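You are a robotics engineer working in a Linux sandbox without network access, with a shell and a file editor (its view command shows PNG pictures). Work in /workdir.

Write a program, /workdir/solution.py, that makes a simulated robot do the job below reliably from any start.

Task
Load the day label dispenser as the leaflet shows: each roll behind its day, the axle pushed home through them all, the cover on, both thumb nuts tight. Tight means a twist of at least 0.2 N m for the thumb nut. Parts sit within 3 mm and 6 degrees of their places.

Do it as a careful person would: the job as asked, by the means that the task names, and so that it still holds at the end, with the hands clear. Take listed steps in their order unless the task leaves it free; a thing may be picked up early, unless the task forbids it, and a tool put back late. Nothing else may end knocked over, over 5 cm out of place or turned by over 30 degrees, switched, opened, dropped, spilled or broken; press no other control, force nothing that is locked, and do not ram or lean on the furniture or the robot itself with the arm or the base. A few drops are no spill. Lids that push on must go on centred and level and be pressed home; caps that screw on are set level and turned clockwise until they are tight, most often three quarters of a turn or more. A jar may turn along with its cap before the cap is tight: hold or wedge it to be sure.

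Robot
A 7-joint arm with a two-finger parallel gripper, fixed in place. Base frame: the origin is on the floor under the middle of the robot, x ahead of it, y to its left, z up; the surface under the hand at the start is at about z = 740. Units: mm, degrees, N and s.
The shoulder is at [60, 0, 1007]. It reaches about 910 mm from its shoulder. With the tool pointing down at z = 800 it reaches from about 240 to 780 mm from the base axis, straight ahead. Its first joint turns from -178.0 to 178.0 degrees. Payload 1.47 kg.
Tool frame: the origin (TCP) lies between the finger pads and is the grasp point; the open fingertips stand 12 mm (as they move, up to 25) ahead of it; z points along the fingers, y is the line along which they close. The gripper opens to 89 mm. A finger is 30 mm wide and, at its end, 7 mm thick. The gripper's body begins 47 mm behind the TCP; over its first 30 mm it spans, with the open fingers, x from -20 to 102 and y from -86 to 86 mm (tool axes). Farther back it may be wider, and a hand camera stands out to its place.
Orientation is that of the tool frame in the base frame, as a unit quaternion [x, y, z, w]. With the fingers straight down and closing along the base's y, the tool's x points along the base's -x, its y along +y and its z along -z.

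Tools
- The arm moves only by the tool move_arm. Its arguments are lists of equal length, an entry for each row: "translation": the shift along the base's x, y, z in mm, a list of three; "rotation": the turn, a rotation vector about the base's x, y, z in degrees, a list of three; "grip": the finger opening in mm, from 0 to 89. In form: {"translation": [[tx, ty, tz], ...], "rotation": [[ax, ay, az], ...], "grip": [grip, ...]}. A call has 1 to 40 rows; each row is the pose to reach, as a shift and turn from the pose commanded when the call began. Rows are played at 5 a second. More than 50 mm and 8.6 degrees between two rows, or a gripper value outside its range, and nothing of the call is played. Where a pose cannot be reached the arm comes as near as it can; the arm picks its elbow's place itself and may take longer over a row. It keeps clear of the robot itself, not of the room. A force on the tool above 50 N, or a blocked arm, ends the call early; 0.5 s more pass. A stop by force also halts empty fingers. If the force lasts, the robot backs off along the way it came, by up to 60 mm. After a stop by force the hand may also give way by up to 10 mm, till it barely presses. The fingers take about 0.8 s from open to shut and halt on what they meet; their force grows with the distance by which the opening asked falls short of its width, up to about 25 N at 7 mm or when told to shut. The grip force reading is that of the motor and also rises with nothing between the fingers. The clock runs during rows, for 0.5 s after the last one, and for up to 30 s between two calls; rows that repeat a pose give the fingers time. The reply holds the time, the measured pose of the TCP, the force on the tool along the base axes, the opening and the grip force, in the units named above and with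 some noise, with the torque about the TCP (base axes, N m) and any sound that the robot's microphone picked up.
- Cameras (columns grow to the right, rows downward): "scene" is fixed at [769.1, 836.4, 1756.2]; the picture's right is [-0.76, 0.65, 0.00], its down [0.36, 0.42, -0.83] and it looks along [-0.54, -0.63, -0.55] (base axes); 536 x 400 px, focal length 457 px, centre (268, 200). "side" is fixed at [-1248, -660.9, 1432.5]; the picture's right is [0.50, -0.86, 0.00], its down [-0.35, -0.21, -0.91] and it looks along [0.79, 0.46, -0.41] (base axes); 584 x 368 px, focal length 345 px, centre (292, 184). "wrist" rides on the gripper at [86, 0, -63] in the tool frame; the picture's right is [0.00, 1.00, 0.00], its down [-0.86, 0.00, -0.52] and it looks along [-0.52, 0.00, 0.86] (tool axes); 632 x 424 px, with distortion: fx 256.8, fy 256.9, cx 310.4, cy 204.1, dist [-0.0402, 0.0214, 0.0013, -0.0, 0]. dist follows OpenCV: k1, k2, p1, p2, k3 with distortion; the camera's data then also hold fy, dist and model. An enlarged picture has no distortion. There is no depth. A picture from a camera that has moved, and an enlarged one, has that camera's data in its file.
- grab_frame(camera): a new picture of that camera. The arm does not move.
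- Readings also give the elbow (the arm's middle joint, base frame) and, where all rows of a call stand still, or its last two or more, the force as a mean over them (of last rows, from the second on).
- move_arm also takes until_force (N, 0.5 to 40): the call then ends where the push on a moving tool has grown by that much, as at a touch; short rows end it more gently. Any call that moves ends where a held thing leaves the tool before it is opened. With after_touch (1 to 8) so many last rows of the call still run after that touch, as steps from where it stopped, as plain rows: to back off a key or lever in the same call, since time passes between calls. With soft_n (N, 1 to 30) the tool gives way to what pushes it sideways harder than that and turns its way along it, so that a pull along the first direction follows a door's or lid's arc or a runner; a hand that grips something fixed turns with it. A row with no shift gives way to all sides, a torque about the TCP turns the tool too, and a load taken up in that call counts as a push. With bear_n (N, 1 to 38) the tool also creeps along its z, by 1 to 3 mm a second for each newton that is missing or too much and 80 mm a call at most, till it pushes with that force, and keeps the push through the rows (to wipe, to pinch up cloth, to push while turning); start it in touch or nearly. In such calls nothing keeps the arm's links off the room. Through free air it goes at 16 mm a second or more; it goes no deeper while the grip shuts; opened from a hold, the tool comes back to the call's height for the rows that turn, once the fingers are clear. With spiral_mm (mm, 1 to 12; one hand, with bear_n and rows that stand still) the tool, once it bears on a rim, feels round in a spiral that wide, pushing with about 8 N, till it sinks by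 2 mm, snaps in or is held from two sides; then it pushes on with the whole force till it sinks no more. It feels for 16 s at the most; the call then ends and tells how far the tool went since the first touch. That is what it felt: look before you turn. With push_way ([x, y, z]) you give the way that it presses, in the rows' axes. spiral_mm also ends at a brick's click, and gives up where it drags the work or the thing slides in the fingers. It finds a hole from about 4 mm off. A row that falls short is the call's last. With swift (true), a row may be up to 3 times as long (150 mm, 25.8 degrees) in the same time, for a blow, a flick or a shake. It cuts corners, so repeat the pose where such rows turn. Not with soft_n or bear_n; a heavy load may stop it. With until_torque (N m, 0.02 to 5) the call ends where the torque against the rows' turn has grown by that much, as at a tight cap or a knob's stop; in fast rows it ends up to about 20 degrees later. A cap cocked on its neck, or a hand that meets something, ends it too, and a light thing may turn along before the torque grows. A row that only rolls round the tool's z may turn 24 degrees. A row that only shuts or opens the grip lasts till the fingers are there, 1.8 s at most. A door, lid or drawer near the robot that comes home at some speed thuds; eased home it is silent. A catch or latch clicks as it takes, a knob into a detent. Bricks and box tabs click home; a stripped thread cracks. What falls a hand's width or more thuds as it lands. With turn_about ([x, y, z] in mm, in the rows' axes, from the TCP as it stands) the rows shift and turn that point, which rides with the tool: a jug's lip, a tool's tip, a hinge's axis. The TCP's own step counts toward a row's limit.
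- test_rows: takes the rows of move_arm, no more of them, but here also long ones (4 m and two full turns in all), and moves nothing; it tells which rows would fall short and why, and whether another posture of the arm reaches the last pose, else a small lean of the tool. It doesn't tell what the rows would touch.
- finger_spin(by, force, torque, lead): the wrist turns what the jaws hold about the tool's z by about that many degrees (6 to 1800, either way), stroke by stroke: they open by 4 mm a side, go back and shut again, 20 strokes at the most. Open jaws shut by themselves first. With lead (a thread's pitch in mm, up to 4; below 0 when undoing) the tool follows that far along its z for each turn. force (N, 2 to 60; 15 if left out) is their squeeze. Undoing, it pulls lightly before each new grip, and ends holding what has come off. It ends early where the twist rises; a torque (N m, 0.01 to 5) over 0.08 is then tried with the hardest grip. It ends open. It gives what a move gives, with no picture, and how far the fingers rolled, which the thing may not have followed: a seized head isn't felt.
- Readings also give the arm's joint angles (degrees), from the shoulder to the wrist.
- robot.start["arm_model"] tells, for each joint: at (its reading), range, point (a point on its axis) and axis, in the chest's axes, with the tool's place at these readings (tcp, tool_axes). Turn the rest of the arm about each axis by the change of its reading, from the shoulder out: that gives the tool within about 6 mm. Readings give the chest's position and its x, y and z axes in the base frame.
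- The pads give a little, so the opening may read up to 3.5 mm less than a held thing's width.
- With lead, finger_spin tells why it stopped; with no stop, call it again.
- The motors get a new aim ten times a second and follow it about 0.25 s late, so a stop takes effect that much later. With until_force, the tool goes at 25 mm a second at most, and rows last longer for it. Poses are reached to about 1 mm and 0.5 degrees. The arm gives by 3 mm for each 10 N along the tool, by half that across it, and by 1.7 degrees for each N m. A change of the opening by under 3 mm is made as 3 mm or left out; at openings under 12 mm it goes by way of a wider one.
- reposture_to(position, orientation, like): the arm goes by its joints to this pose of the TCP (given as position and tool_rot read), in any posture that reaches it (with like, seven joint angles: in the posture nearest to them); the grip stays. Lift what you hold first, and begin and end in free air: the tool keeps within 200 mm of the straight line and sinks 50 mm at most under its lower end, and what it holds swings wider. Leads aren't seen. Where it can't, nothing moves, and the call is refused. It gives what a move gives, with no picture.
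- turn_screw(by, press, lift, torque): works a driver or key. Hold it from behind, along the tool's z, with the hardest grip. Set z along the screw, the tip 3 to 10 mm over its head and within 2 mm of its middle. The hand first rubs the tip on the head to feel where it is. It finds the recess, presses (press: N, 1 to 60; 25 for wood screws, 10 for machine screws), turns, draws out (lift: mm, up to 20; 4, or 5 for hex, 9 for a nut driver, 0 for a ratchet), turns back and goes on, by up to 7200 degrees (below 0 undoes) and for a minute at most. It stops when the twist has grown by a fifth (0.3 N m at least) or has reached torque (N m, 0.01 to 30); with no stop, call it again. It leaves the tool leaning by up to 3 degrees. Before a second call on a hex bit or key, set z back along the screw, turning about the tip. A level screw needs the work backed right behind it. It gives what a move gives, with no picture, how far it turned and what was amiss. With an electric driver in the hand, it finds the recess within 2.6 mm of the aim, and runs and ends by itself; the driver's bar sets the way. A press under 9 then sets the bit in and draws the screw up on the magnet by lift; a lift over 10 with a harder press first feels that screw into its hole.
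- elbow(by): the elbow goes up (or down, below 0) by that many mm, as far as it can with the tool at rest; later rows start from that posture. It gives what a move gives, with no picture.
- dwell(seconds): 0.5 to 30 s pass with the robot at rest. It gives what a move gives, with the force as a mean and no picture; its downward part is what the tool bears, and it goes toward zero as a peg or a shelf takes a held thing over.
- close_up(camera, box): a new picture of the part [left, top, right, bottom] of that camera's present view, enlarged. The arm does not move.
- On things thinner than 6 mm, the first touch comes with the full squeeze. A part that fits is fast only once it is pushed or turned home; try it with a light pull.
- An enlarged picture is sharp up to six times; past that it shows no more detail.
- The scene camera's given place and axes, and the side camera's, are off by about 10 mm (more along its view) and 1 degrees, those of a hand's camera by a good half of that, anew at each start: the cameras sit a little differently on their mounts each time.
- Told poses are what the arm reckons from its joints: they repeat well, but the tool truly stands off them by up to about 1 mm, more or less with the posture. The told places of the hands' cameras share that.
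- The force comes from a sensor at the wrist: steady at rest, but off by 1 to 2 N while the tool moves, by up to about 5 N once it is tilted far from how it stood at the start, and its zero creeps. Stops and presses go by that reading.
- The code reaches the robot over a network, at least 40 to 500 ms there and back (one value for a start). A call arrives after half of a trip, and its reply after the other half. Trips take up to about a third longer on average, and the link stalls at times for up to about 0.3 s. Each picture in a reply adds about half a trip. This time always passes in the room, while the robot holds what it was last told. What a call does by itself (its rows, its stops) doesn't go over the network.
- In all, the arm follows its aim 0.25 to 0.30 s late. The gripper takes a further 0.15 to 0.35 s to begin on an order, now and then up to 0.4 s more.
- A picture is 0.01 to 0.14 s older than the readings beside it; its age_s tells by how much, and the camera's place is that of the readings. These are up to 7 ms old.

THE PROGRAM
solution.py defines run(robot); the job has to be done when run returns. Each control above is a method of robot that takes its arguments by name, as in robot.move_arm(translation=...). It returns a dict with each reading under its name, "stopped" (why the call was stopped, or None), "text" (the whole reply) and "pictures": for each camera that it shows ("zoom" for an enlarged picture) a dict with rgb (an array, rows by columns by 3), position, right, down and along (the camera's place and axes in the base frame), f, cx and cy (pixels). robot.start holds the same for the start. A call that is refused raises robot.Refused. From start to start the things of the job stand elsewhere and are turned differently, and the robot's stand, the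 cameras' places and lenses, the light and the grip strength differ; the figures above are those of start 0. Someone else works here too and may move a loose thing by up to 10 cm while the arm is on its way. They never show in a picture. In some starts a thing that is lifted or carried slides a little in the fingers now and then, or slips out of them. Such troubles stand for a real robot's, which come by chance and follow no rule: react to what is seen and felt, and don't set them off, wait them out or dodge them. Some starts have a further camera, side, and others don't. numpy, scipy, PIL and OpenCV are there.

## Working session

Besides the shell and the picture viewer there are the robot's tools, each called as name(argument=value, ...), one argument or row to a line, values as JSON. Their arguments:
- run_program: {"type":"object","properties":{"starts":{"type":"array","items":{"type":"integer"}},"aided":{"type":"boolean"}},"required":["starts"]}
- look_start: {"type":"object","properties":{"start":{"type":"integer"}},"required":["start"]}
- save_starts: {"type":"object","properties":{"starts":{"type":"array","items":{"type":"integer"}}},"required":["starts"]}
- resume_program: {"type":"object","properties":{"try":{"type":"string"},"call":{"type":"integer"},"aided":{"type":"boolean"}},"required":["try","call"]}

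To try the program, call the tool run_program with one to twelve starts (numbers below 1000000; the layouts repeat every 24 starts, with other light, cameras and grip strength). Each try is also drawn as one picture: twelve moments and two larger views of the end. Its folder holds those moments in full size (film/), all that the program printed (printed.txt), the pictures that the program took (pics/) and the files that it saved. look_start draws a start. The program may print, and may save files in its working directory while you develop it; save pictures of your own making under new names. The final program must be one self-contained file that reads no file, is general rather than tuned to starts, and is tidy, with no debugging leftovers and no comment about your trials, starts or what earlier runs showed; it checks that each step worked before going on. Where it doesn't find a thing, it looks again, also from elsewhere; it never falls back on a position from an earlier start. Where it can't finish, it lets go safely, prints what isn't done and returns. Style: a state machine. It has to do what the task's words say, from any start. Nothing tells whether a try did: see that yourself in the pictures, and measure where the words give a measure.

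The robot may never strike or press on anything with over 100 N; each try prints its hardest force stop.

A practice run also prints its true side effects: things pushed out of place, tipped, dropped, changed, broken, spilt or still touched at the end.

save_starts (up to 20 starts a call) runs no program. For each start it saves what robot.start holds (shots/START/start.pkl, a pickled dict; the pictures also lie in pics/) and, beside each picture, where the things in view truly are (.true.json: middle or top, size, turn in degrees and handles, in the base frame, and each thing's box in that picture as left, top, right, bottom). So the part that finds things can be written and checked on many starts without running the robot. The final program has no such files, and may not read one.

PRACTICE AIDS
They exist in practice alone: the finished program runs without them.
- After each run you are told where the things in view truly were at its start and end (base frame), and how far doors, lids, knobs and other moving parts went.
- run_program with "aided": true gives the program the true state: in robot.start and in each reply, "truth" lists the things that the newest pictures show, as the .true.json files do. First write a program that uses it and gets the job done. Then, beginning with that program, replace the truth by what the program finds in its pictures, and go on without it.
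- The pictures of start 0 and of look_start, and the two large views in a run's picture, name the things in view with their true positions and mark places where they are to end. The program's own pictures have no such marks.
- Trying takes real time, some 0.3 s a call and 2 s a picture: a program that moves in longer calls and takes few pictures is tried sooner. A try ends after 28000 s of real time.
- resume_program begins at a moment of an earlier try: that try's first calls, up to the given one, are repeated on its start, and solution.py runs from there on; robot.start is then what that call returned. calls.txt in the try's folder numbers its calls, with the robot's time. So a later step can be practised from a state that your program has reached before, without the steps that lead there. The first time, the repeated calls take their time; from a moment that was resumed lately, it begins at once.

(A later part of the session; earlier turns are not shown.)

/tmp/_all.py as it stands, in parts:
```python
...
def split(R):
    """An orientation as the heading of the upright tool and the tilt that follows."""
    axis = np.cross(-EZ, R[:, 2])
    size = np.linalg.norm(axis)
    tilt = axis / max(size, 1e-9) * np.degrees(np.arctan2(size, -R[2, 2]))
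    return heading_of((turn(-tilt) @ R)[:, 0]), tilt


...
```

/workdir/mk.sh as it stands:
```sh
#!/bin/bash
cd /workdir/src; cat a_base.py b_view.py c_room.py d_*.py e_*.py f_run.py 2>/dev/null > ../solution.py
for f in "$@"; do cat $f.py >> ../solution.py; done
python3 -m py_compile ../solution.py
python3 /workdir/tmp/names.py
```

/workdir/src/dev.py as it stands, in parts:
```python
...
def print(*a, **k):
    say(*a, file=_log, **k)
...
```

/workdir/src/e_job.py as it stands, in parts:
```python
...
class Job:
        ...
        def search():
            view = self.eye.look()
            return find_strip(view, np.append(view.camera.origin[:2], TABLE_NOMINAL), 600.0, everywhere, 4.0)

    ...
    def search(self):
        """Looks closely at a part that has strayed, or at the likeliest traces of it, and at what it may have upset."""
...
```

```bash
cd /workdir && ./mk.sh && cat src/e_job.py
```

```text
SEAT_AXLE = axis_frame([AXLE_HALF - KNOB_LENGTH - WALL_OUT, 0.0, BORE_Z], EX)
AXLE_AT_BORE = -WALL_OUT - AXLE_HALF       # the axle's middle when its tip is at the wall
AXLE_BORNE = -96.0                         # from here on the dispenser bears it without the hand
NUT_START_Z, THREAD_PITCH = 98.0, 1.0
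WAIT = {'roll': 84.0, 'axle': 40.0, 'cover': 26.0, 'nut': 18.0}        # how high over its place a part is lined up
LIFT, APPROACH = 60.0, 55.0
SNUG, TIGHT = 0.1, 0.2                     # N m: a nut that has reached the cover, and one that is tight

# Where the camera looks when it surveys the table, and where a part may be set aside to be gripped anew.
STATIONS = [(-280, 40), (-50, 170), (30, -70), (-300, 230), (170, 170), (-430, -30), (190, -60), (-80, 320)]
STANDS = {
    'roll': [axis_frame([u, v, 30.0], EX) for u in (-210, -250, -290, -330, -370) for v in (35, -51)]
    + [axis_frame([u, v, ROLL_R], EX) for u in (-140, -80, -200, -20) for v in (120, 170, 230)],
    'axle': [axis_frame([u, v, 8.0], level(heading) - AXLE_DIP * EZ) for u in (-60, -140, 0) for v in (170, 220)
             for heading in (0, 180, 30, 150, -30, -150, 60, 120, -60, -120)],
    'cover': [flat_frame([0.0, -101.0, 15.0], 0.0)] + [flat_frame([u, 180.0, 3.0], 0.0) for u in (-60, 0)],
    'nut': [axis_frame([u, v, NUT_HALF], EZ) for u in (-150, -90, -210) for v in (160, 220)],
}
HALFWAY = {     # poses on the way to a stand, for a part that cannot get there in one grip
    'roll': [axis_frame([u, v, ROLL_HALF], EZ) for u in (-200, -140, -260, -80) for v in (150, 210)],
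    'nut': [axis_frame([u, v, NUT_R + 3.0], side * EX) for u in (-200, -130, -270) for v in (150, 210) for side in (1, -1)],
}
# How far a part may be from where it was seen: mm along and degrees about u, v and z.
LOOSE = {'roll': (8, 8, 1, 1, 1, 8), 'axle': (8, 8, 1, 0.01, 0.1, 3),
         'cover': (10, 10, 2, 1, 5, 3), 'nut': (8, 8, 1, 0.5, 0.5, 8)}
# The score in an overview that earns a closer look, and the share of its outline that must then be found.
LIKELY = {'roll': 0.65, 'axle': 0.3, 'cover': 0.45, 'nut': 0.6}
SURE = {'roll': 0.65, 'axle': 0.75, 'cover': 0.8, 'nut': 0.7}
# For a part in its place: the distance and slant of the look, and how far it may be off.
SEATED = {'roll': (200.0, 0.0, (5, 5, 1, 0.1, 2, 6)), 'axle': (190.0, 0.35, (10, 2.5, 1, 0.01, 0.1, 0.1)),
          'cover': (260.0, 0.0, (6, 6, 0.5, 1, 1, 2)), 'nut': (190.0, 0.6, (1, 1, 7, 0.1, 0.1, 0.1))}
# The state that mends a part which does not sit right.
REDO = {'roll': 'take', 'axle': 'push_axle', 'cover': 'take', 'nut': 'tighten'}
MOST_SETBACKS = 16


def ring(radius, count=6, first=0.0):
    return [radius * level(first + 360.0 * k / count) for k in range(count)]


def lattice(gap):
    """Level shifts that cover a disc evenly, the nearest first."""
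    return [np.zeros(3)] + ring(gap) + ring(np.sqrt(3.0) * gap, first=30.0) + ring(2.0 * gap)


def in_bore(pose):
    """Whether the axle at this pose has its tip inside the dispenser."""
    u, v, z = pose.out(AXLE_HALF * EX)
    return pose.axes[0, 0] > 0.97 and -WALL_OUT - 8.0 < u < WALL_OUT + 15.0 and np.hypot(v, z - BORE_Z) < 20.0


def sure(part, pose):
    """The share of its outline that proves a part found; of a loose axle, some of the rod must show too."""
    return SURE[part.kind] + 0.2 * (part.kind == 'axle' and not in_bore(pose))


class Job:
    """The state machine: each state is a method that returns the next state's name.

    locate -> calibrate -> choose, which then leads through, for each part in turn,
        survey (-> search) -> take (-> set_aside, drag) -> fit_roll | fit_axle -> push_axle
        | fit_cover | fit_nut -> tighten, and check; then inspect -> finish.
    A Trouble in any state leads to recover, or after too many of them to give_up.
    """

    def __init__(self, robot):
        self.robot = robot
        self.hand = Hand(robot)
        self.eye = Eye(robot, self.hand)
        self.frame = None
        self.axle = Part('axle', 'axle', SEAT_AXLE)
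        self.cover = Part('cover', 'cover', flat_frame(COVER_Z * EZ, 0.0))
        rolls = [Part('roll', day, axis_frame([u, 0.0, BORE_Z], EX)) for day, u in zip(DAYS, BAY_U)]
        nuts = [Part('nut', end, axis_frame([u, 0.0, NUT_Z], EZ)) for end, u in (('MON', STUD_U), ('SUN', -STUD_U))]
        self.parts = rolls + [self.axle, self.cover] + nuts
        self.part = None        # the part that is being fitted
        self.grip = None        # the way in which the hand takes it
        self.held = None        # its pose in the tool frame while the hand holds it
        self.source = None      # the pose in which the hand took it
        self.target = None      # the pose in which the hand is to leave it
        self.stand = None       # where it is to be set aside, if it cannot go straight to its place
        self.traces = []        # what the last survey showed that might be the part
        self.inspected = False
        self.setbacks = {}

    # Moving, in the dispenser's frame.

    @property
    def tool(self):
        return self.frame.holding(self.hand.frame)

    @property
    def aim(self):
        return self.frame.holding(Frame(self.hand.aim_p, self.hand.aim_R))

    def reaches(self, tool, margin=0.0):
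        pose = self.frame.carry(tool)
        return in_reach(pose.origin, pose.axes, margin)

    def others(self, but):
        """Distance functions for all parts whose places are known."""
        return [part.distance for part in self.parts if part.pose is not None and part is not but]

    def obstacles(self, but=None):
        """The fixtures, the parts and the leaflet, which stands behind the cover and the part at hand."""
        foot = EASEL_FOOT
        for part, room in ((self.cover, 26.0), (self.part, 4.0)):
            if part is not None and part.pose is not None:
                foot = min(foot, (part.pose.out(part.points) @ (EY + EASEL_SLOPE * EZ)).min() - room)
        return FIXTURES + [easel(foot)] + self.others(but)

    def to(self, tool, **options):
        """Goes straight to a tool pose; tells whether it got there."""
        pose = self.frame.carry(tool)
        arrived = self.hand.line(pose.origin, pose.axes, **options)
        self.check_hold()
        return arrived

    def move(self, tool, **options):
        """Goes straight to a tool pose where nothing should be in the way."""
        if not self.to(tool, **options):
            raise Trouble('the hand was stopped: %s' % (self.hand.reply['stopped'] or 'out of reach'))

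    def touch(self, tool, force, step):
        """Goes toward a tool pose until something firm is in the way; gives the distance left."""
        for _ in range(4):
            start = self.aim.origin
            if self.to(tool, step=step, until_force=force):
                return 0.0
            if np.linalg.norm(self.aim.origin - start) < 2.0:
                break
            step = min(step, 1.0)
        return float(np.linalg.norm(tool.origin - self.aim.origin))

    def go(self, tool, grip=None, lowest=140.0):
        """Travels to a tool pose, just high enough for the hand and what it holds to pass over everything."""
        if self.hand.tangled and self.held is None:
            self.hand.untangle()
        pose = self.frame.carry(tool)
        points = hand_points(max(self.hand.width, grip or 0.0))[::4]
        if self.held is not None:
            points = np.vstack([points, self.held.out(self.part.skin)])
        obstacles = self.obstacles(self.part if self.held is not None else None)
        for height in lowest + np.arange(0.0, 150.0, 25.0):
            legs = self.hand.route(pose.origin, pose.axes, self.frame.origin[2] + height)
            swept = np.vstack([Frame(p, R).out(points) for p, R in legs[0][-1:] + legs[1]])
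            if clearance(self.frame.into(swept), obstacles) > 16.0:
                break
        self.hand.travel(legs, grip)
        self.check_hold()

    def check_hold(self):
        if self.held is not None and not self.hand.squeezing:
            raise Trouble('the %s has left the fingers' % self.part)

    def vantage(self, target, distance, sight=-EZ, heading=None, off_axis=12.0):
        """A safe tool pose that shows the target, as nearly along `sight` as can be."""
        outward = azimuth(self.frame.out(target)) - self.frame.heading
        sight = unit(np.asarray(sight, float))
        wanted, weight = (self.tool.heading, 0.08) if heading is None else (heading, 0.5)
        options = []
        for roll in range(-135, 136, 15):
            for lean in range(-10, 61, 10):
                for side in (-20, -10, 0, 10, 20):
                    R = attitude(outward + roll, lean, side)
                    tool = Frame(viewpoint(target, distance, R, off_axis), R)
                    if self.reaches(tool, 3.0):
                        pose = self.frame.carry(tool)
                        off = np.degrees(np.arccos(np.clip(unit(target - tool.out(LENS)) @ sight, -1, 1)))
                        options.append((off + weight * abs(wrap(outward + roll - wanted)) + 0.2 * abs(side)
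                                        + strain(pose.origin, pose.axes), tool))
        for _, tool in sorted(options, key=lambda option: option[0]):
            if tool.origin[2] > 105.0 and clearance(tool.out(hand_points(OPEN)), self.obstacles()) > 25.0:
                return tool
        raise Trouble('no place from which to look')

    # Looking at parts.

    def view_of(self, part, pose, margin):
        """A picture enlarged to where the part should be."""
        return self.eye.look(part.around(pose, margin))

    def measure(self, part, guess, view, spread, axes=np.eye(3), pivot=None, sides=3):
        """Fits the part to the view: (pose, share of its outline found)."""
        return fit_outline(part, guess, [view], spread, FIXTURES + self.others(part), axes, pivot, sides)

    def plausible(self, part, guess, view):
        """Whether the part could lie at the guess and be seen there."""
        point = part.focus(guess)[None]
        return (clearance(point, FIXTURES[:4] + self.others(part)) > 0.0 and (point[0, 2] < COVER_Z or self.cover.done)
                and not hidden(point, view.camera.origin, self.others(part))[0])

    def confirm(self, part, guess):
        """Enlarges a likely place in an overview: the part's pose if it is there, and not just drawn on the leaflet."""
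        point = part.focus(guess)
        on_leaflet = point[1] < EASEL_FOOT and part is not self.cover
        if on_leaflet or any(np.linalg.norm(point - p) < 15.0 for p in part.missed_at):
            return None
        pose, share = self.measure(part, guess, self.view_of(part, guess, 15.0), LOOSE[part.kind])
        nested = any(part.lies_at(pose, nest, 12.0, 15.0) for nest in self.nests(part))
        clear = nested or clearance(pose.out(part.skin), FIXTURES[:4]) > -6.0
        return pose if share > sure(part, pose) + 0.05 and clear else None

    def examine(self, part, guess):
        """Views a place from three sides: the pose of the part if it lies there, in whatever way."""
        views, box = [], part.around(guess, 25.0)
        for side in ring(0.55, 3):
            self.go(self.vantage(box.mean(0), 160.0 + 0.6 * np.ptp(box, axis=0).max(), side - EZ), OPEN)
            views.append(self.eye.look(box))
        self.hand.raise_elbow()
        pose, share = fit_anyhow(part, guess, views, FIXTURES + self.others(part))
        clear = clearance(pose.origin[None], FIXTURES[-1:] + self.others(part)) > 0.0
        return pose if share > sure(part, pose) - 0.1 and clear else None

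    def follow_traces(self, part):
        """Examines the likeliest places that the last survey showed, until the part is at one of them."""
        places = []
        for _, guess in sorted(self.traces, key=lambda trace: -trace[0]):
            if len(places) < 5 and all(np.linalg.norm(part.focus(guess) - place) > 35.0 for place in places):
                places.append(part.focus(guess))
                pose = self.examine(part, guess)
                if pose is not None:
                    return pose
        raise Trouble('the %s was not found' % part)

    def nests(self, part):
        """The poses in which the part may rest in the dispenser, its own place first."""
        if part.kind == 'axle':
            return [part.seat.moved(-back * EX) for back in range(0, 106, 15)]
        return [part.seat] + [other.seat for other in self.parts
                              if other.kind == part.kind and other is not part and not other.done]

    def seated(self, part):
        """Looks at the part's place, from other sides if need be; tells whether it sits right."""
        distance, slant, spread = SEATED[part.kind]
        part.lost_at, part.pose = part.seat.origin, None
        for across in (0.0, 0.45, -0.45):
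            self.go(self.vantage(part.focus(part.seat), distance, (slant, across, -1.0)))
            pose, share = self.measure(part, part.seat, self.view_of(part, part.seat, 12.0), spread)
            if share > SURE[part.kind] - 0.1:
                part.pose = pose
                if part.lies_at(pose, part.seat, 2.0 if part.kind == 'nut' else 3.0):
                    return True
        if part.pose is None:
            raise Trouble('the %s is not seen in its place' % part)
        return False

    def look_before_taking(self, part):
        """Measures the part from close above; a roll or nut keeps its known height if the picture allows that."""
        view = self.view_of(part, part.pose, 12.0)
        spread = np.array(LOOSE[part.kind], float)
        pose, share = self.measure(part, part.pose, view, spread + 8.0 * np.eye(6)[2])
        if share < SURE[part.kind]:
            part.missed_at.append(part.focus(part.pose))
            raise Trouble('the %s is no longer where it was' % part)
        drop = pose.origin[2] - part.pose.origin[2]
        if part.kind in ('roll', 'nut') and abs(drop) < 6.0:
            ray = pose.origin - view.camera.origin
            pose, _ = self.measure(part, pose.moved(-drop * ray / ray[2]), view, (2, 2, 0.1, 0.5, 0.5, 3))
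        part.pose = pose

    def look_in_hand(self):
        """Measures how the part lies between the fingers now: as it was taken, sunk, or slid and tipped."""
        part, tool = self.part, self.tool
        taken, pivot = tool.carry(self.held), tool.out(EZ * (tip_ahead(self.hand.width) - 6.0))
        plumb = tool.spun(np.degrees(np.arctan2(*-tool.axes[2, ::2])) * EY).axes
        view = self.view_of(part, taken.moved(-4.0 * EZ), 15.0)
        best = (0.5, taken)
        for doubt, sunk, spread in ((0.0, 0.0, (3, 1.5, 3, 0.3, 1, 0.3)), (0.1, 9.0, (3, 1.5, 9, 0.3, 1, 0.3)),
                                    (0.16, 0.0, (12, 1.5, 12, 0.3, 4 if part.kind == 'roll' else 20, 0.3))):
            if best[0] < 1.0 - doubt:
                pose, share = self.measure(part, taken.moved(sunk * plumb[:, 2]), view, spread, plumb, pivot, 2)
                best = max(best, (share - doubt, pose), key=lambda fit: fit[0])
< truncated lines 276-473 >
...f.part.pose, self.held = self.tool.carry(self.held), None
        self.hand.set_grip(self.hand.width + SLACK[self.part.kind])
        self.move(self.aim.moved(rise * EZ), step=10.0, until_force=10.0)

    def lower_onto(self, goal, force, slack, shifts):
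        """Brings the held part down on its goal, trying the shifts in turn until it sinks to within `slack`."""
        up = WAIT[self.part.kind] * EZ
        self.go(self.tool_for(goal).moved(up))
        for shift in shifts:
            self.look_in_hand()
            tool = self.tool_for(goal.moved(shift))
            if not (self.reaches(tool, -6.0) and self.reaches(tool.moved(up), -6.0)):
                raise Trouble('the %s has turned too far in the fingers' % self.part)
            self.move(tool.moved(up), step=5.0, rest=1)
            self.hand.trim()
            if self.touch(tool.moved((slack + 2.0) * EZ), force, 2.5) < 1.0:
                self.to(tool.moved(-3.0 * EZ), step=1.0, until_force=force)
                if self.tool.origin[2] - tool.origin[2] < slack:
                    return
            self.move(tool.moved(up), step=8.0, rest=1)
        raise self.bad_grip('the %s did not go down into its place')

    def set_aside(self):
        """Puts the part down where it can be taken again in a better grip."""
        tool = self.tool_for(self.stand)
        self.go(tool.moved(LIFT * EZ))
        self.touch(tool.moved(12.0 * EZ), 3.0, 5.0)
        self.touch(tool.moved(-4.0 * EZ), 3.0, 1.5)
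        self.let_go()
        self.part.pose = self.stand.moved(-3.0 * EZ) if self.stand in HALFWAY['nut'] else self.stand
        return 'search' if self.part.kind in ('axle', 'nut') else 'take'

    def drag(self):
        """Presses the fingertips on a part that no grip reaches, and draws it toward free room."""
        part, opening = self.part, 13.0
        part.cramped_at = None
        points = part.pose.out(part.skin[part.skin[:, 0] < -40.0] if part is self.axle else part.skin)
        walls = FIXTURES[:4] + [easel(EASEL_FOOT)] + self.others(part)

        def crowding(shift):
            return sum(np.exp(-distance(points + k * shift).min() / 12.0)
                       for distance in walls + RIBS + [within_work_area] for k in (0.5, 1.0, 1.0))

        shift = min(ring(30.0, 12) + ring(16.0, 12) + ring(8.0, 12), key=crowding)
        top = (part.focus(part.pose) + 0.3 * shift * (part is self.cover)) * [1, 1, 0] + points[:, 2].max() * EZ
        for swing, lean, side in product((0, 30, -30, 60, -60, 90), (0, 15, 30, 45), (0, 180)):
            heading = part.pose.heading + swing + side
            tool = flat_frame(top, heading).carry(pinch(-15.0 * np.sign(lean), 0.0, 0.0, lean, opening))
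            way = [tool.moved(k * shift + z * EZ) for k in (0, 1) for z in (-10.0, LIFT)]
            swept = np.vstack([pose.out(hand_points(opening)) for pose in way])
            if all(self.reaches(pose, 2.0) for pose in way) and clearance(swept, walls + FIXTURES[4:6]) > 3.0:
                break
        else:
            raise Trouble('there is no room for the hand over the %s' % part)
        self.go(tool.moved(30.0 * EZ), opening)
        self.touch(tool.moved((5.0 - top[2]) * EZ), 4.0, 1.5)
        self.to(self.aim.moved(shift), step=1.0, bear_n=5.0, push_way=[0.0, 0.0, -1.0])
        self.hand.resync(self.hand.reply)
        self.move(self.aim.moved(LIFT * EZ), step=10.0)
        part.lose()
        return 'choose'

    def check(self):
        """Makes sure that the part sits in its place."""
        part = self.part
        part.done = self.inspected = False
        if not self.seated(part):
            return self.setback('the %s does not sit right' % part, REDO[part.kind])
        part.done = True
        return 'choose'

    def fit_roll(self):
        """Lowers the roll into the bay behind its day."""
        self.lower_onto(self.part.seat, 3.0, 3.0, [k * EX for k in (0.0, 1.5, -1.5)])
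        self.let_go()
        return 'check'

    def fit_axle(self):
        """Feels for the bore with the axle's tip and slides the axle in until the fingers near the wall."""
        def at(u, v=0.0, z=0.0):
            return self.tool_for(axis_frame([u, v, BORE_Z + z], EX))

        before = AXLE_AT_BORE - 12.0
        self.go(at(before, z=WAIT['axle']))
        self.move(at(before), step=10.0, rest=1)
        self.hand.trim()
        for v, z in [(0, 0), (0, 3), (0, -3), (0, 6), (0, -6), (3, 0), (-3, 0), (0, 9), (0, -9), (0, 12), (0, -12)]:
            self.move(at(before, v, z), step=3.0)
            if self.touch(at(AXLE_AT_BORE + 14.0, v, z), 3.0, 1.5) < 1.0:
                break
            self.move(at(before, v, z), step=4.0)
        else:
            raise Trouble('the axle did not find the bore')
        grip_at = self.held.inverse().origin * EX       # the height at which the tip went in tells how the axle droops
        droop = np.degrees(z / (AXLE_HALF - grip_at[0])) * self.aim.carry(self.held).axes[1]
        self.held = self.held.carry(Frame(grip_at, turn(droop))).carry(WORLD.moved(-grip_at))
        points, depth = hand_points(WIDTH['axle'] + SLACK['axle']), AXLE_BORNE
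        while depth < -45.0 and clearance(at(depth + 1.0).out(points), self.obstacles(self.axle)) > 3.0:
            depth += 1.0
        self.move(at(AXLE_AT_BORE + 14.0), step=1.0, until_force=10.0)
        if self.touch(at(depth), 6.0, 5.0) > depth - AXLE_BORNE + 1.0:
            raise Trouble('the axle is blocked inside the dispenser')
        self.let_go()
        return 'push_axle'

    def push_axle(self):
        """Takes the axle by its knob, levels it and pushes it into the far bore."""
        axle = self.axle
        bore, home = np.array([-STUD_U, 0.0, BORE_Z - 0.7]), axle.seat.origin[0]

        def plan(pose):
            ends = [Spot(self.frame, 'axle', p, self.obstacles(axle), [LIFT * EZ]) for p in (pose, axle.seat)]
            way = plan_grip(knob_grips(), *ends)
            if way is None:
                raise Trouble('the knob of the axle cannot be reached')
            return way

        if axle.pose.origin[0] < home - 25.0:
            along = EX - (bore[2] - BORE_Z + CORE_R - ROD_R) / (axle.pose.origin[0] + AXLE_HALF - bore[0]) * EZ
            guess = axis_frame(bore + (axle.pose.origin[0] - bore[0]) * along, along)
            self.go(plan(guess)[1].backed(70.0), 60.0)
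            view = self.view_of(axle, guess, 12.0)
            axle.pose, share = self.measure(axle, guess, view, (10, 2.5, 1, 0.01, 0.5, 2), pivot=bore)
            if share < 0.6:
                raise Trouble('the knob of the axle is not seen at the bore')
        else:
            self.go(plan(axle.pose)[1].backed(70.0), 60.0)
        self.grip, tool, self.target = plan(axle.pose)
        self.close_on(tool)
        start = axle.pose.origin[0]
        for rise in (0.0, 0.7, -0.7, 1.4, -1.4, 2.1, 2.8):
            along = unit(EX + np.radians(rise) * EZ)

            def at(u):
                return self.tool_for(axis_frame(bore - 0.3 * EZ + (u - bore[0]) * along, along))

            self.move(at(start), step=1.0, rest=1, until_force=15.0)
            self.touch(at(max(start, home - 14.0)), 6.0, 3.0)
            start = home - 16.0
            if self.touch(at(home + 4.0), 6.0, 1.0) < 7.0:
                break
        else:
            raise Trouble('the axle did not enter the far bore')
        self.move(self.aim.moved((self.tool.origin - self.aim.origin) * EX), step=1.0, rest=1)
        self.let_go()
        return 'check'

    def fit_cover(self):
        """Lowers the cover over both studs."""
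        self.lower_onto(self.cover.seat, 4.0, 3.0, lattice(1.8))
        self.let_go()
        return 'check'

    def fit_nut(self):
        """Sets the nut on the start of its thread."""
        self.lower_onto(self.part.seat.moved((NUT_START_Z - NUT_Z) * EZ), 3.0, 2.5, lattice(1.5))
        if not self.hand.reply['stopped'] and self.to(self.aim.moved(-2.0 * EZ), step=1.0, until_force=3.0):
            raise self.bad_grip('the %s has missed its stud')
        return 'tighten'

    def strokes(self, nut):
        """The lean and the first and last heading for turning a nut clockwise as far as the arm can at a time."""
        outward = azimuth(self.frame.out(nut.seat.origin)) - self.frame.heading
        points, obstacles = hand_points(WIDTH['nut'] + SLACK['nut'])[::2], self.obstacles(nut)
        for lean in range(0, 61, 5):
            def fits(roll):
                tools = [nut_pinch(outward + roll, lean).moved(nut.seat.origin + z * EZ) for z in (0.0, 20.0)]
                return all(self.reaches(tool, 2.0) for tool in tools) and clearance(tools[0].out(points), obstacles) > 1.0

            if fits(0):
                first, last = (next((roll - step for roll in range(step, 25 * step, step) if not fits(roll)), 24 * step)
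                               for step in (5, -5))
                if first - last >= 70:
                    return lean, outward + first, outward + last
        raise Trouble('the %s cannot be turned from here' % nut)

    def tighten(self):
        """Runs the nut down its stud, stroke by stroke, and on until it holds the twist and the pads slip on it."""
        nut, hand, width = self.part, self.hand, WIDTH['nut']
        lean, first, last = self.strokes(nut)
        if self.held is not None:
            self.let_go(20.0)
        turned = 0.0

        def at(heading):
            z = max(NUT_START_Z - THREAD_PITCH * turned / 360.0, NUT_Z) - NUT_Z
            return nut_pinch(heading, lean).moved(nut.seat.origin + z * EZ)

        def sweep(start, end, pace, rest=0, **options):
            headings = list(np.linspace(start, end, int(np.ceil(abs(end - start) / pace)) + 1)[1:]) + [end] * rest
            poses = [self.frame.carry(at(heading)) for heading in headings]
            return hand.play([(pose.origin, pose.axes) for pose in poses], **options)

        def twist():
            return (hand.moment + np.cross(hand.p - self.frame.out(nut.seat.origin), hand.force) / 1000.0)[2]

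        def twists_along(headings, pace):
            readings = [twist()]
            for start, end in zip(headings, headings[1:]):
                if not sweep(start, end, pace):
                    raise Trouble('the hand was stopped at the %s' % nut)
                readings.append(twist())
            return np.array(readings)

        self.go(at(last).moved(20.0 * EZ), width + SLACK['nut'], lowest=0.0)
        if self.touch(at(last), 5.0, 3.0) > 2.0:
            raise Trouble('the fingers met something beside the %s' % nut)
        stroke = np.linspace(last, first, 13)       # the sensor's zero changes along it, so it is read with open fingers
        idle = np.polynomial.Polynomial.fit(stroke, twists_along(stroke, 8.0), 3)
        snug, twists = False, []
        while turned < 3600.0 and (len(twists) < 12 or sum(max(t - TIGHT, 0.0) for t in twists) < 0.5):
            creep = twist() - idle(first)
            hand.set_grip(0.0)
            if abs(hand.width - width + 0.5) > 3.0:
                raise Trouble('the %s is not on its stud' % nut)
            if snug:
                headings = np.arange(first, max(last, first - 140.0) - 1.0, -10.0)
                felt, heading = (twists_along(headings, 3.5) - idle(headings) - creep)[1:], headings[-1]
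                snug = felt.max() > SNUG
                twists = twists + list(felt) if snug else []
            else:
                snug = not sweep(first, last, 8.0, until_torque=0.15 + float(idle(stroke).max() - idle(first)))
                heading = last + (self.tool.heading - last + 30.0) % 360.0 - 30.0 if snug else last
            turned += first - heading
            hand.set_grip(width + SLACK['nut'])
            sweep(heading, first, 8.0, rest=2)
        if sum(t > TIGHT for t in twists) < 3:
            raise Trouble('the %s does not come tight' % nut)
        print('The %s holds a twist of %.2f N m.' % (nut, sorted(twists)[-3]))
        self.move(self.aim.moved(LIFT * EZ), step=10.0, until_force=10.0)
        return 'check'

    def inspect(self):
        """Looks once more at the rolls before the axle goes in, and at the axle and the nuts in the end."""
        for part in self.parts:
            if part.done and (part.kind in ('axle', 'nut') or not self.axle.done and part.kind == 'roll'):
                self.part = part
                state = self.check()
                if not part.done:
                    return state
        self.inspected = True
        return 'choose'

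    # States: setbacks and the end.

    def setback(self, reason, then):
        """Counts a setback against the part at hand; gives the state to go on with."""
        print('Setback: %s.' % reason)
        self.setbacks[self.part] = self.setbacks.get(self.part, 0) + 1
        self.inspected = False
        return then if self.setbacks[self.part] <= MOST_SETBACKS else 'give_up'

    def draw_up(self):
        """Opens the fingers if they press on something that is not held, and lifts the hand out of the work."""
        if self.held is None and self.hand.squeezing:
            self.hand.set_grip(self.hand.width + 10.0)
        if self.hand.p[2] < TABLE_NOMINAL + 160.0:
            self.hand.shift(LIFT * EZ, step=8.0, until_force=10.0)

    def recover(self):
        """Frees the hand and puts back what it still holds; all loose parts are then sought anew."""
        part = self.part
        self.hand.feel()
        if self.held is not None:
            pose = self.tool.carry(self.held)
            if not self.hand.squeezing:
                part.pose, self.held = pose, None
            elif part.kind == 'axle' and in_bore(pose):
                if pose.origin[0] > AXLE_BORNE - 1.0:
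                    self.let_go()
                    return 'choose'
                self.move(self.aim.moved((AXLE_AT_BORE - 20.0 - pose.origin[0]) * EX), step=4.0, until_force=15.0)
        self.draw_up()
        self.hand.raise_elbow()
        if self.held is not None:
            self.target, self.stand = self.source, part.pose
            self.set_aside()
        if part is None:
            return 'locate'
        for loose in self.parts:
            if not loose.done:
                loose.lose()
        return 'choose'

    def give_up(self):
        """Puts down what the hand still holds and leaves the rest as it is."""
        try:
            self.recover()
        except (Trouble, self.robot.Refused):
            if self.held is not None:
                self.hand.shift(-300.0 * EZ, step=5.0, until_force=3.0)
                self.held = None
            self.draw_up()
        print('Not done: %s.' % ', '.join(str(part) for part in self.parts if not part.done))
        return 'done'

    def finish(self):
        """Takes the hand clear of the dispenser."""
        self.go(self.vantage(np.zeros(3), 400.0), OPEN, lowest=200.0)
        print('The dispenser is loaded.')
        return 'done'
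```

```bash
cd /workdir && sed -n 270,478p src/e_job.py
```

```text
        best = (0.5, taken)
        for doubt, sunk, spread in ((0.0, 0.0, (3, 1.5, 3, 0.3, 1, 0.3)), (0.1, 9.0, (3, 1.5, 9, 0.3, 1, 0.3)),
                                    (0.16, 0.0, (12, 1.5, 12, 0.3, 4 if part.kind == 'roll' else 20, 0.3))):
            if best[0] < 1.0 - doubt:
                pose, share = self.measure(part, taken.moved(sunk * plumb[:, 2]), view, spread, plumb, pivot, 2)
                best = max(best, (share - doubt, pose), key=lambda fit: fit[0])
        self.held = self.squared(tool.holding(best[1]))

    def tool_for(self, goal):
        """The tool pose that brings the held part to the goal with the least turn from the planned one."""
        rough = Frame(goal.origin, self.target.axes @ self.held.axes)
        exact = Frame(goal.origin, turn(self.part.turn_onto(rough, goal)) @ rough.axes)
        return exact.carry(self.held.inverse())

    # States: getting one's bearings.

    def locate(self):
        """Finds the day strip, first from where the hand stands, then from above."""
        hand = self.hand
        everywhere = np.arange(0.0, 360.0, 5.0)

        def search():
            view = self.eye.look()
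            return find_strip(view, np.append(view.camera.origin[:2], TABLE_NOMINAL), 600.0, everywhere, 4.0)

        score, guess = search()
        first = azimuth(guess.origin if score > 0.12 else hand.p)
        radius = np.linalg.norm((guess.origin - SHOULDER)[:2]) if score > 0.35 else 560.0
        for offset in (0, 35, -35, 70, -70, 105, -105):
            p = SHOULDER + np.clip(radius - 80.0, 420.0, 600.0) * level(first + offset)
            p[2] = TABLE_NOMINAL + 345.0
            hand.travel(hand.route(p, attitude(first + offset, 25.0), p[2]), OPEN)
            hand.raise_elbow()
            score, guess = search()
            if score > 0.45:
                view = self.eye.look(guess.out(corners((-170, 170), (-10, 100), (BASE_TOP,))))
                score, frame = find_strip(view, guess.origin, 170.0, guess.heading + np.arange(-6, 7), 1.5)
                if score > 0.5:
                    self.frame = frame
                    return 'calibrate'
        raise Trouble('the dispenser was not found')

    def calibrate(self):
        """Views the day strip from all round, for the camera's mount and the dispenser's frame."""
        strip = np.array([0.0, LABEL_V, BASE_TOP])
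        outward = wrap(azimuth(self.frame.origin) - self.frame.heading)
        views, guesses = [], []
        for roll, distance, sight, off_axis in ((0, 230, (0, -0.1, -1), 5), (60, 330, (0.5, 0, -1), 18),
                                                (130, 210, (0, -0.6, -1), 0), (90, 220, (-0.4, -0.1, -1), 12),
                                                (0, 320, (0, 0.2, -1), 22), (-60, 210, (0.3, -0.5, -1), 10),
                                                (-130, 300, (0, -0.3, -1), 5), (-90, 220, (0, 0.1, -1), 15)):
            self.go(self.vantage(strip, distance, sight, outward + roll, off_axis), lowest=220.0)
            view = self.eye.look(self.frame.out(corners((-120, 120), (25, 63), (BASE_TOP,))))
            score, guess = find_strip(view, self.frame.out(strip * [1, 1, 0]), 125.0,
                                      self.frame.heading + np.arange(-3, 3.1, 0.5), 1.0)
            if score > 0.2 and np.linalg.norm(guess.origin - self.frame.origin) < 60.0:
                views.append(view)
                guesses.append(guess)
        if len(views) < 5:
            raise Trouble('the day strip was not seen from enough sides')
        mount, frame, share, shift = calibrate(views, guesses)
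        if share < 0.6 or shift > 3.0:
            raise Trouble('the views of the day strip do not agree')
        self.eye.mount, self.eye.within, self.frame = mount, frame, frame
        return 'choose'

    def choose(self):
        """Picks the next part in the leaflet's order, and what to do about it."""
        part = self.part = next((part for part in self.parts if not part.done), None)
        if part in (self.axle, None) and not self.inspected:
            return 'inspect'
        if part is None:
            return 'finish'
        if part.pose is None:
            return 'survey'
        if part.cramped_at is not None and part.lies_at(part.pose, part.cramped_at, 10.0, 20.0):
            return 'drag'
        if part.kind == 'axle':
            return 'push_axle' if in_bore(part.pose) else 'take'
        if part.kind == 'nut':
            return 'tighten' if part.lies_at(part.pose, part.seat, 9.0, 15.0) else 'take'
        return 'check' if part.lies_at(part.pose, part.seat) else 'take'

    def survey(self):
        """Looks over the table, station by station, for all parts whose places are not known."""
        wanted, tries = self.part, self.setbacks.get(self.part, 0)
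        stations = [np.array([u, v, 0.0]) + min(tries // 2, 1) * 60.0 * level(130.0 * tries) for u, v in STATIONS]
        if wanted.lost_at is not None:
            stations.insert(0, wanted.lost_at * [1, 1, 0])
            if wanted.kind == 'nut' and np.linalg.norm(wanted.lost_at - wanted.seat.origin) < 50.0:
                pose = self.examine(wanted, wanted.seat)        # the stud must be free before another nut goes there
                wanted.pose = pose if pose is not None and pose.origin[2] > COVER_Z else None
        self.traces = []
        for number, station in enumerate(stations):
            missing = [part for part in self.parts if part.pose is None]
            if not missing or (wanted not in missing and number > 3):
                break
            self.go(self.vantage(station, 400.0, off_axis=10.0), OPEN, lowest=200.0)
            self.eye.tint = None
            view = self.eye.look()
            self.eye.tint = view.white
            for part in missing:
                spotted = [(score, pose) for score, pose in spot(view, part) if self.plausible(part, pose, view)]
                guesses = [pose for score, pose in spotted if score > LIKELY[part.kind]][:8]
                if part is wanted:
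                    self.traces += spotted
                    if part.lost_at is not None and np.hypot(*station[:2]) < 260.0:
                        guesses += self.nests(part)[:None if part.kind == 'axle' else 1]
                part.pose = next(filter(None, (self.confirm(part, guess) for guess in guesses)), None)
        return 'search' if wanted.pose is None or wanted.lost_at is not None else 'choose'

    def search(self):
        """Looks closely at a part that has strayed, or at the likeliest traces of it, and at what it may have upset."""
        part = self.part
        if part.pose is None:
            part.pose = self.follow_traces(part)
        elif not (in_bore(part.pose) if part is self.axle else part.lies_at(part.pose, part.seat, 9.0, 15.0)):
            part.pose = self.examine(part, part.pose) or part.pose
        for other in self.parts:
            if other.kind == 'roll' and other is not part and other.upset and part.distance(other.lost_at) < 200.0:
                other.pose = self.examine(other, other.pose or flat_frame(other.lost_at, 0.0)) or other.pose
        return 'choose'

    # States: handling.

    def plan(self, part):
        """How to take the part and where to: (grip, tool at the part, tool at the goal, the stand if it needs one)."""
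        kind, obstacles = part.kind, self.obstacles(part)

        def place(pose, *ways, approach=0.0):
            return Spot(self.frame, kind, pose, obstacles, list(ways), approach)

        def untried(choices):
            return [grip for grip in choices if not any(resembles(kind, grip, bad) for bad in part.bad_grips)]

        start, up = place(part.pose, LIFT * EZ, approach=APPROACH), WAIT[kind] * EZ
        if kind == 'axle':
            back = (AXLE_AT_BORE - 12.0 - AXLE_BORNE) * EX
            seat = place(axis_frame([AXLE_BORNE, 0.0, BORE_Z], EX), up, back, back + up)
        else:
            seat = place(part.seat, up, up + 10.0 * EZ)
        askew = kind == 'nut' and not (on_end(part.pose) and part.pose.origin[2] < COVER_Z)
        way = None if askew else plan_grip(untried(grips(kind)), start, seat)
        if way is not None:
            return way + (None,)
        for stand in STANDS[kind] + HALFWAY.get(kind, []):
            if clearance(stand.out(part.skin), self.others(part)) > 15.0 and not part.lies_at(part.pose, stand, 15.0, 20.0):
                aside = place(stand, LIFT * EZ, approach=APPROACH)
                way = plan_grip(untried(spare_grips(kind)), start, aside)
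                if way is not None and (stand not in STANDS[kind] or plan_grip(grips(kind), aside, seat) is not None):
                    return way + (stand,)
        part.cramped_at, part.bad_grips = part.pose, []
        raise Trouble('the %s cannot be reached where it lies' % part)

    def take(self):
        """Measures the part from close above, grips it and lifts it."""
        part = self.part
        self.grip, tool, _, _ = self.plan(part)
        for _ in range(3):
            hover, opening = tool.backed(APPROACH + 20.0), min(self.grip.width + 30.0, OPEN)
            if not self.reaches(hover) or clearance(hover.out(hand_points(opening)), self.obstacles()) < 3.0:
                hover = tool.moved(LIFT * EZ)
            screened = hidden(part.focus(part.pose)[None], hover.out(LENS), FIXTURES[2:4])[0]
            self.go(self.vantage(part.focus(part.pose), 200.0) if screened else hover, opening)
            self.look_before_taking(part)
            planned, (self.grip, tool, self.target, self.stand) = tool, self.plan(part)
            change = turn_between(planned.axes, tool.axes), planned.origin - tool.origin
            changed = np.linalg.norm(change, axis=1).max() > 25.0
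            if not changed:
                break
        if changed or screened:
            self.go(tool.moved(LIFT * EZ))
        self.source = tool
        self.close_on(tool)
        self.move(self.aim.moved(LIFT * EZ), step=10.0, until_force=15.0)
        if self.stand is None:
            return 'fit_' + part.kind
        part.bad_grips = []
        return self.setback('the %s needs a better grip' % part, 'set_aside')

    def bad_grip(self, reason):
        """A trouble for which the grip may be to blame, so that the next try takes another."""
        self.part.bad_grips.append(self.grip)
        return Trouble(reason % self.part)

    def close_on(self, tool):
        """Comes down on the part along the fingers and closes them on it."""
        self.move(tool.backed(APPROACH), step=15.0, rest=2, grip=self.grip.width + SLACK[self.part.kind] - self.grip.narrow)
        if self.touch(tool, 5.0, 4.0) > 2.0:
            raise self.bad_grip('the fingers met something beside the %s')
        self.hand.set_grip(0.0)
        if abs(self.hand.width - self.grip.width + 0.5) > 3.0:
            raise Trouble('the fingers did not close on the %s' % self.part)
        self.held = self.squared(self.aim.holding(self.part.pose))

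    def squared(self, held):
        """The part's pose in the tool frame once the flat pads have centred and aligned it."""
        along = held.axes[:, 0]
        aligned = unit(along * ([0, 1, 0] if abs(along[1]) > 0.7 else [1, 0, 1]))
        return Frame(held.origin * [1, 0, 1], turn(np.degrees(np.cross(along, aligned))) @ held.axes)

    def let_go(self, rise=LIFT):
        """Opens the fingers just enough and draws them up."""
        self.part.pose, self.held = self.tool.carry(self.held), None
        self.hand.set_grip(self.hand.width + SLACK[self.part.kind])
        self.move(self.aim.moved(rise * EZ), step=10.0, until_force=10.0)

    def lower_onto(self, goal, force, slack, shifts):
        """Brings the held part down on its goal, trying the shifts in turn until it sinks to within `slack`."""
```

```bash
cd /workdir && ls runs/072_start124; grep -n -i "stop\|force" runs/072_start124/calls.txt | grep -v "until_force" | head; python3 - <<'E'
import re
for l in open('/workdir/runs/072_start124/log.txt'):
    m=re.search(r'F=\[([^\]]*)\]',l)
    if m:
        f=[float(x) for x in m.group(1).split()]
        if max(map(abs,f))>6: print(l[:260].rstrip())
E
grep -n "stopped" runs/072_start124/log.txt | sed 's/.*stopped/stopped/' | sed 's/row [0-9]*/row/' | sort | uniq -c; cat src/m.py
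```

```text
c0005.ck
c0010.ck
c0024.ck
c0029.ck
c0118.ck
c0129.ck
c0140.ck
c0154.ck
c0165.ck
c0179.ck
c0217.ck
c0247.ck
c0268.ck
c0282.ck
c0299.ck
c0305.ck
c0387.ck
c0471.ck
c0555.ck
c0646.ck
c0728.ck
c0808.ck
c0888.ck
c0982.ck
c1068.ck
c1152.ck
c1246.ck
calls.txt
film
film.png
log.txt
pics
printed.txt
solution.py
w0007.pk
w0008.pk
w0009.pk
w0012.pk
w0026.pk
w0027.pk
w0028.pk
w0117.pk
w0120.pk
w0131.pk
w0132.pk
w0134.pk
w0136.pk
w0138.pk
w0142.pk
w0156.pk
w0157.pk
w0159.pk
w0161.pk
w0163.pk
w0167.pk
w0181.pk
w0182.pk
w0184.pk
w0185.pk
w0186.pk
w0187.pk
w0189.pk
w0190.pk
w0192.pk
w0193.pk
w0194.pk
w0196.pk
w0197.pk
w0198.pk
w0200.pk
w0201.pk
w0203.pk
w0205.pk
w0206.pk
w0207.pk
w0209.pk
w0211.pk
w0213.pk
w0215.pk
w0219.pk
w0241.pk
w0243.pk
w0245.pk
w0249.pk
w0262.pk
w0264.pk
w0266.pk
w0270.pk
w0284.pk
w0285.pk
w0286.pk
w0288.pk
w0289.pk
w0290.pk
w0292.pk
w0294.pk
w0297.pk
w0301.pk
w0307.pk
w0309.pk
w0311.pk
w0315.pk
w0316.pk
w0317.pk
w0318.pk
w0320.pk
w0321.pk
w0323.pk
w0324.pk
w0326.pk
w0327.pk
w0329.pk
w0330.pk
w0332.pk
w0333.pk
w0335.pk
w0336.pk
w0337.pk
w0339.pk
w0340.pk
w0341.pk
w0343.pk
w0345.pk
w0347.pk
w0349.pk
w0352.pk
w0354.pk
w0356.pk
w0359.pk
w0361.pk
w0363.pk
w0366.pk
w0368.pk
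w0371.pk
w0376.pk
w0379.pk
w0381.pk
w0390.pk
w0392.pk
w0394.pk
w0397.pk
w0398.pk
w0400.pk
w0402.pk
w0403.pk
w0404.pk
w0406.pk
w0407.pk
w0408.pk
w0409.pk
w0410.pk
w0411.pk
w0413.pk
w0416.pk
w0417.pk
w0418.pk
w0419.pk
w0421.pk
w0422.pk
w0423.pk
w0424.pk
w0425.pk
w0427.pk
w0428.pk
w0430.pk
w0432.pk
w0434.pk
w0436.pk
w0439.pk
w0441.pk
w0443.pk
w0446.pk
w0448.pk
w0450.pk
w0453.pk
w0455.pk
w0457.pk
w0461.pk
w0463.pk
w0465.pk
w0473.pk
w0475.pk
w0477.pk
w0480.pk
w0481.pk
w0482.pk
w0483.pk
w0485.pk
w0486.pk
w0487.pk
w0488.pk
w0490.pk
w0491.pk
w0493.pk
w0494.pk
w0495.pk
w0496.pk
w0497.pk
w0499.pk
w0500.pk
w0501.pk
w0502.pk
w0504.pk
w0506.pk
w0508.pk
w0509.pk
w0510.pk
w0511.pk
w0513.pk
w0515.pk
w0517.pk
w0519.pk
w0523.pk
w0525.pk
w0527.pk
w0530.pk
w0532.pk
w0534.pk
w0538.pk
w0540.pk
w0542.pk
w0545.pk
w0547.pk
w0549.pk
w0557.pk
w0559.pk
w0561.pk
w0564.pk
w0565.pk
w0566.pk
w0568.pk
w0569.pk
w0570.pk
w0571.pk
w0573.pk
w0574.pk
w0577.pk
w0578.pk
w0579.pk
w0580.pk
w0583.pk
w0586.pk
w0587.pk
w0589.pk
w0590.pk
w0591.pk
w0592.pk
w0594.pk
w0595.pk
w0596.pk
w0597.pk
w0598.pk
w0599.pk
w0601.pk
w0603.pk
w0605.pk
w0607.pk
w0610.pk
w0612.pk
w0615.pk
w0618.pk
w0620.pk
w0622.pk
w0627.pk
w0629.pk
w0631.pk
w0635.pk
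w0638.pk
w0640.pk
w0648.pk
w0650.pk
w0652.pk
w0655.pk
w0656.pk
w0658.pk
w0659.pk
w0660.pk
w0662.pk
w0663.pk
w0664.pk
w0665.pk
w0667.pk
w0668.pk
w0669.pk
w0670.pk
w0672.pk
w0674.pk
w0675.pk
w0676.pk
w0677.pk
w0679.pk
w0680.pk
w0681.pk
w0682.pk
w0684.pk
w0685.pk
w0687.pk
w0689.pk
w0691.pk
w0693.pk
w0696.pk
w0698.pk
w0700.pk
w0703.pk
w0705.pk
w0707.pk
w0710.pk
w0712.pk
w0714.pk
w0718.pk
w0720.pk
w0722.pk
w0730.pk
w0732.pk
w0734.pk
w0737.pk
w0738.pk
w0740.pk
w0741.pk
w0742.pk
w0743.pk
w0744.pk
w0746.pk
w0747.pk
w0749.pk
w0750.pk
w0752.pk
w0753.pk
w0754.pk
w0756.pk
w0758.pk
w0759.pk
w0761.pk
w0762.pk
w0763.pk
w0764.pk
w0765.pk
w0767.pk
w0769.pk
w0771.pk
w0773.pk
w0776.pk
w0778.pk
w0780.pk
w0783.pk
w0785.pk
w0787.pk
w0790.pk
w0792.pk
w0794.pk
w0798.pk
w0800.pk
w0802.pk
w0810.pk
w0812.pk
w0814.pk
w0817.pk
w0818.pk
w0819.pk
w0821.pk
w0823.pk
w0824.pk
w0826.pk
w0827.pk
w0828.pk
w0829.pk
w0830.pk
w0832.pk
w0834.pk
w0835.pk
w0836.pk
w0837.pk
w0839.pk
w0840.pk
w0841.pk
w0843.pk
w0844.pk
w0845.pk
w0846.pk
w0848.pk
w0850.pk
w0852.pk
w0854.pk
w0857.pk
w0859.pk
w0861.pk
w0864.pk
w0866.pk
w0868.pk
w0871.pk
w0873.pk
w0875.pk
w0878.pk
w0880.pk
w0882.pk
w0890.pk
w0892.pk
w0894.pk
w0897.pk
w0898.pk
w0899.pk
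w0901.pk
w0902.pk
w0903.pk
w0904.pk
w0906.pk
w0907.pk
w0909.pk
w0910.pk
w0911.pk
w0912.pk
w0914.pk
w0915.pk
w0916.pk
w0917.pk
w0919.pk
w0920.pk
w0922.pk
w0923.pk
w0924.pk
w0925.pk
w0926.pk
w0928.pk
w0929.pk
w0930.pk
w0932.pk
w0934.pk
w0936.pk
w0938.pk
w0941.pk
w0943.pk
w0945.pk
w0957.pk
w0959.pk
w0961.pk
w0964.pk
w0966.pk
w0968.pk
w0972.pk
w0974.pk
w0976.pk
w0984.pk
w0986.pk
w0988.pk
w0991.pk
w0992.pk
w0993.pk
w0995.pk
w0996.pk
w0998.pk
w0999.pk
w1001.pk
w1002.pk
w1004.pk
w1006.pk
w1008.pk
w1009.pk
w1010.pk
w1012.pk
w1013.pk
w1015.pk
w1016.pk
w1017.pk
w1019.pk
w1021.pk
w1023.pk
w1026.pk
w1028.pk
w1031.pk
w1034.pk
w1036.pk
w1038.pk
w1051.pk
w1053.pk
w1055.pk
w1058.pk
w1060.pk
w1062.pk
w1071.pk
w1073.pk
w1075.pk
w1078.pk
w1079.pk
w1080.pk
w1082.pk
w1084.pk
w1085.pk
w1086.pk
w1087.pk
w1088.pk
w1090.pk
w1091.pk
w1092.pk
w1093.pk
w1094.pk
w1096.pk
w1098.pk
w1099.pk
w1100.pk
w1101.pk
w1103.pk
w1104.pk
w1106.pk
w1107.pk
w1108.pk
w1109.pk
w1111.pk
w1113.pk
w1115.pk
w1117.pk
w1120.pk
w1122.pk
w1125.pk
w1128.pk
w1130.pk
w1132.pk
w1135.pk
w1137.pk
w1139.pk
w1142.pk
w1144.pk
w1146.pk
w1154.pk
w1156.pk
w1158.pk
w1162.pk
w1163.pk
w1164.pk
w1166.pk
w1167.pk
w1168.pk
w1169.pk
w1171.pk
w1172.pk
w1174.pk
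w1175.pk
w1176.pk
w1177.pk
w1178.pk
w1180.pk
w1181.pk
w1182.pk
w1185.pk
w1188.pk
w1189.pk
w1190.pk
w1193.pk
w1194.pk
w1195.pk
w1196.pk
w1197.pk
w1199.pk
w1201.pk
w1204.pk
w1206.pk
w1210.pk
w1213.pk
w1215.pk
w1218.pk
w1221.pk
w1223.pk
w1226.pk
w1229.pk
w1232.pk
w1236.pk
w1238.pk
w1240.pk
w1249.pk
w1251.pk
w1253.pk
w1256.pk
w1257.pk
w1259.pk
w1261.pk
w1262.pk
w1264.pk
w1265.pk
w1267.pk
w1269.pk
w1271.pk
w1273.pk
w1274.pk
w1275.pk
w1276.pk
w1277.pk
w1278.pk
w1279.pk
w1281.pk
w1283.pk
w1285.pk
w1287.pk
w1290.pk
w1292.pk
w1294.pk
w1297.pk
w1299.pk
w1301.pk
w1304.pk
w1306.pk
w1308.pk
w1312.pk
w1314.pk
w1316.pk
x0139.ex
x0164.ex
x0216.ex
x0246.ex
x0267.ex
x0298.ex
x0312.ex
x0350.ex
x0357.ex
x0364.ex
x0372.ex
x0382.ex
x0395.ex
x0437.ex
x0444.ex
x0451.ex
x0458.ex
x0466.ex
x0478.ex
x0520.ex
x0528.ex
x0535.ex
x0543.ex
x0550.ex
x0562.ex
x0608.ex
x0616.ex
x0623.ex
x0632.ex
x0641.ex
x0653.ex
x0694.ex
x0701.ex
x0708.ex
x0715.ex
x0723.ex
x0735.ex
x0774.ex
x0781.ex
x0788.ex
x0795.ex
x0803.ex
x0815.ex
x0855.ex
x0862.ex
x0869.ex
x0876.ex
x0883.ex
x0895.ex
x0939.ex
x0946.ex
x0962.ex
x0969.ex
x0977.ex
x0989.ex
x1024.ex
x1032.ex
x1039.ex
x1056.ex
x1063.ex
x1076.ex
x1118.ex
x1126.ex
x1133.ex
x1140.ex
x1147.ex
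x1159.ex
x1207.ex
x1216.ex
x1224.ex
x1233.ex
x1241.ex
x1254.ex
x1288.ex
x1295.ex
x1302.ex
x1309.ex
x1317.ex
      4 stopped in row: TOUCH  
      1 stopped in row: the held thing left the tool  
      1 stopped in row: the torque grew by the amount asked  
def run(robot):
    J, state = make(robot); robot = J.robot; troubles = 0
    while state != 'done':
        STATE[0] = TAG[0] = state
        robot.verbose = state not in ('locate', 'calibrate', 'survey', 'check', 'inspect')
        if state in ('take', 'push_axle', 'tighten', 'survey'): checkpoint(J, state)
        print('STATE', state, J.part, 't=%.0f' % robot.t)
        try:
            last, state = state, getattr(J, state)()
            if last == 'calibrate' and robot.truth:
                T = truth_frame(robot.truth)
                print('frame', T.into(J.frame.origin), wrap(J.frame.heading - T.heading))
        except (Trouble, robot.Refused) as e:
            troubles += 1
            print('TROUBLE', state, J.part, e); str(e) == 'dropped' or say('T%d' % robot.n, state, str(e)[:70])
            peek(J, '')
            if troubles >= MAXT: break
            state = J.setback(e, 'recover') if state != 'give_up' else 'done'
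        except Exception:
            print(traceback.format_exc()); say(traceback.format_exc()[-300:]); break
    say('end', state, 'calls', robot.n, 't', robot.t, [str(p) for p in J.parts if not p.done])
    print('END', state, 'calls', robot.n, 't', robot.t, [str(p) for p in J.parts if not p.done])
    peek(J, '')
    final(J)
MAXT = 12
```

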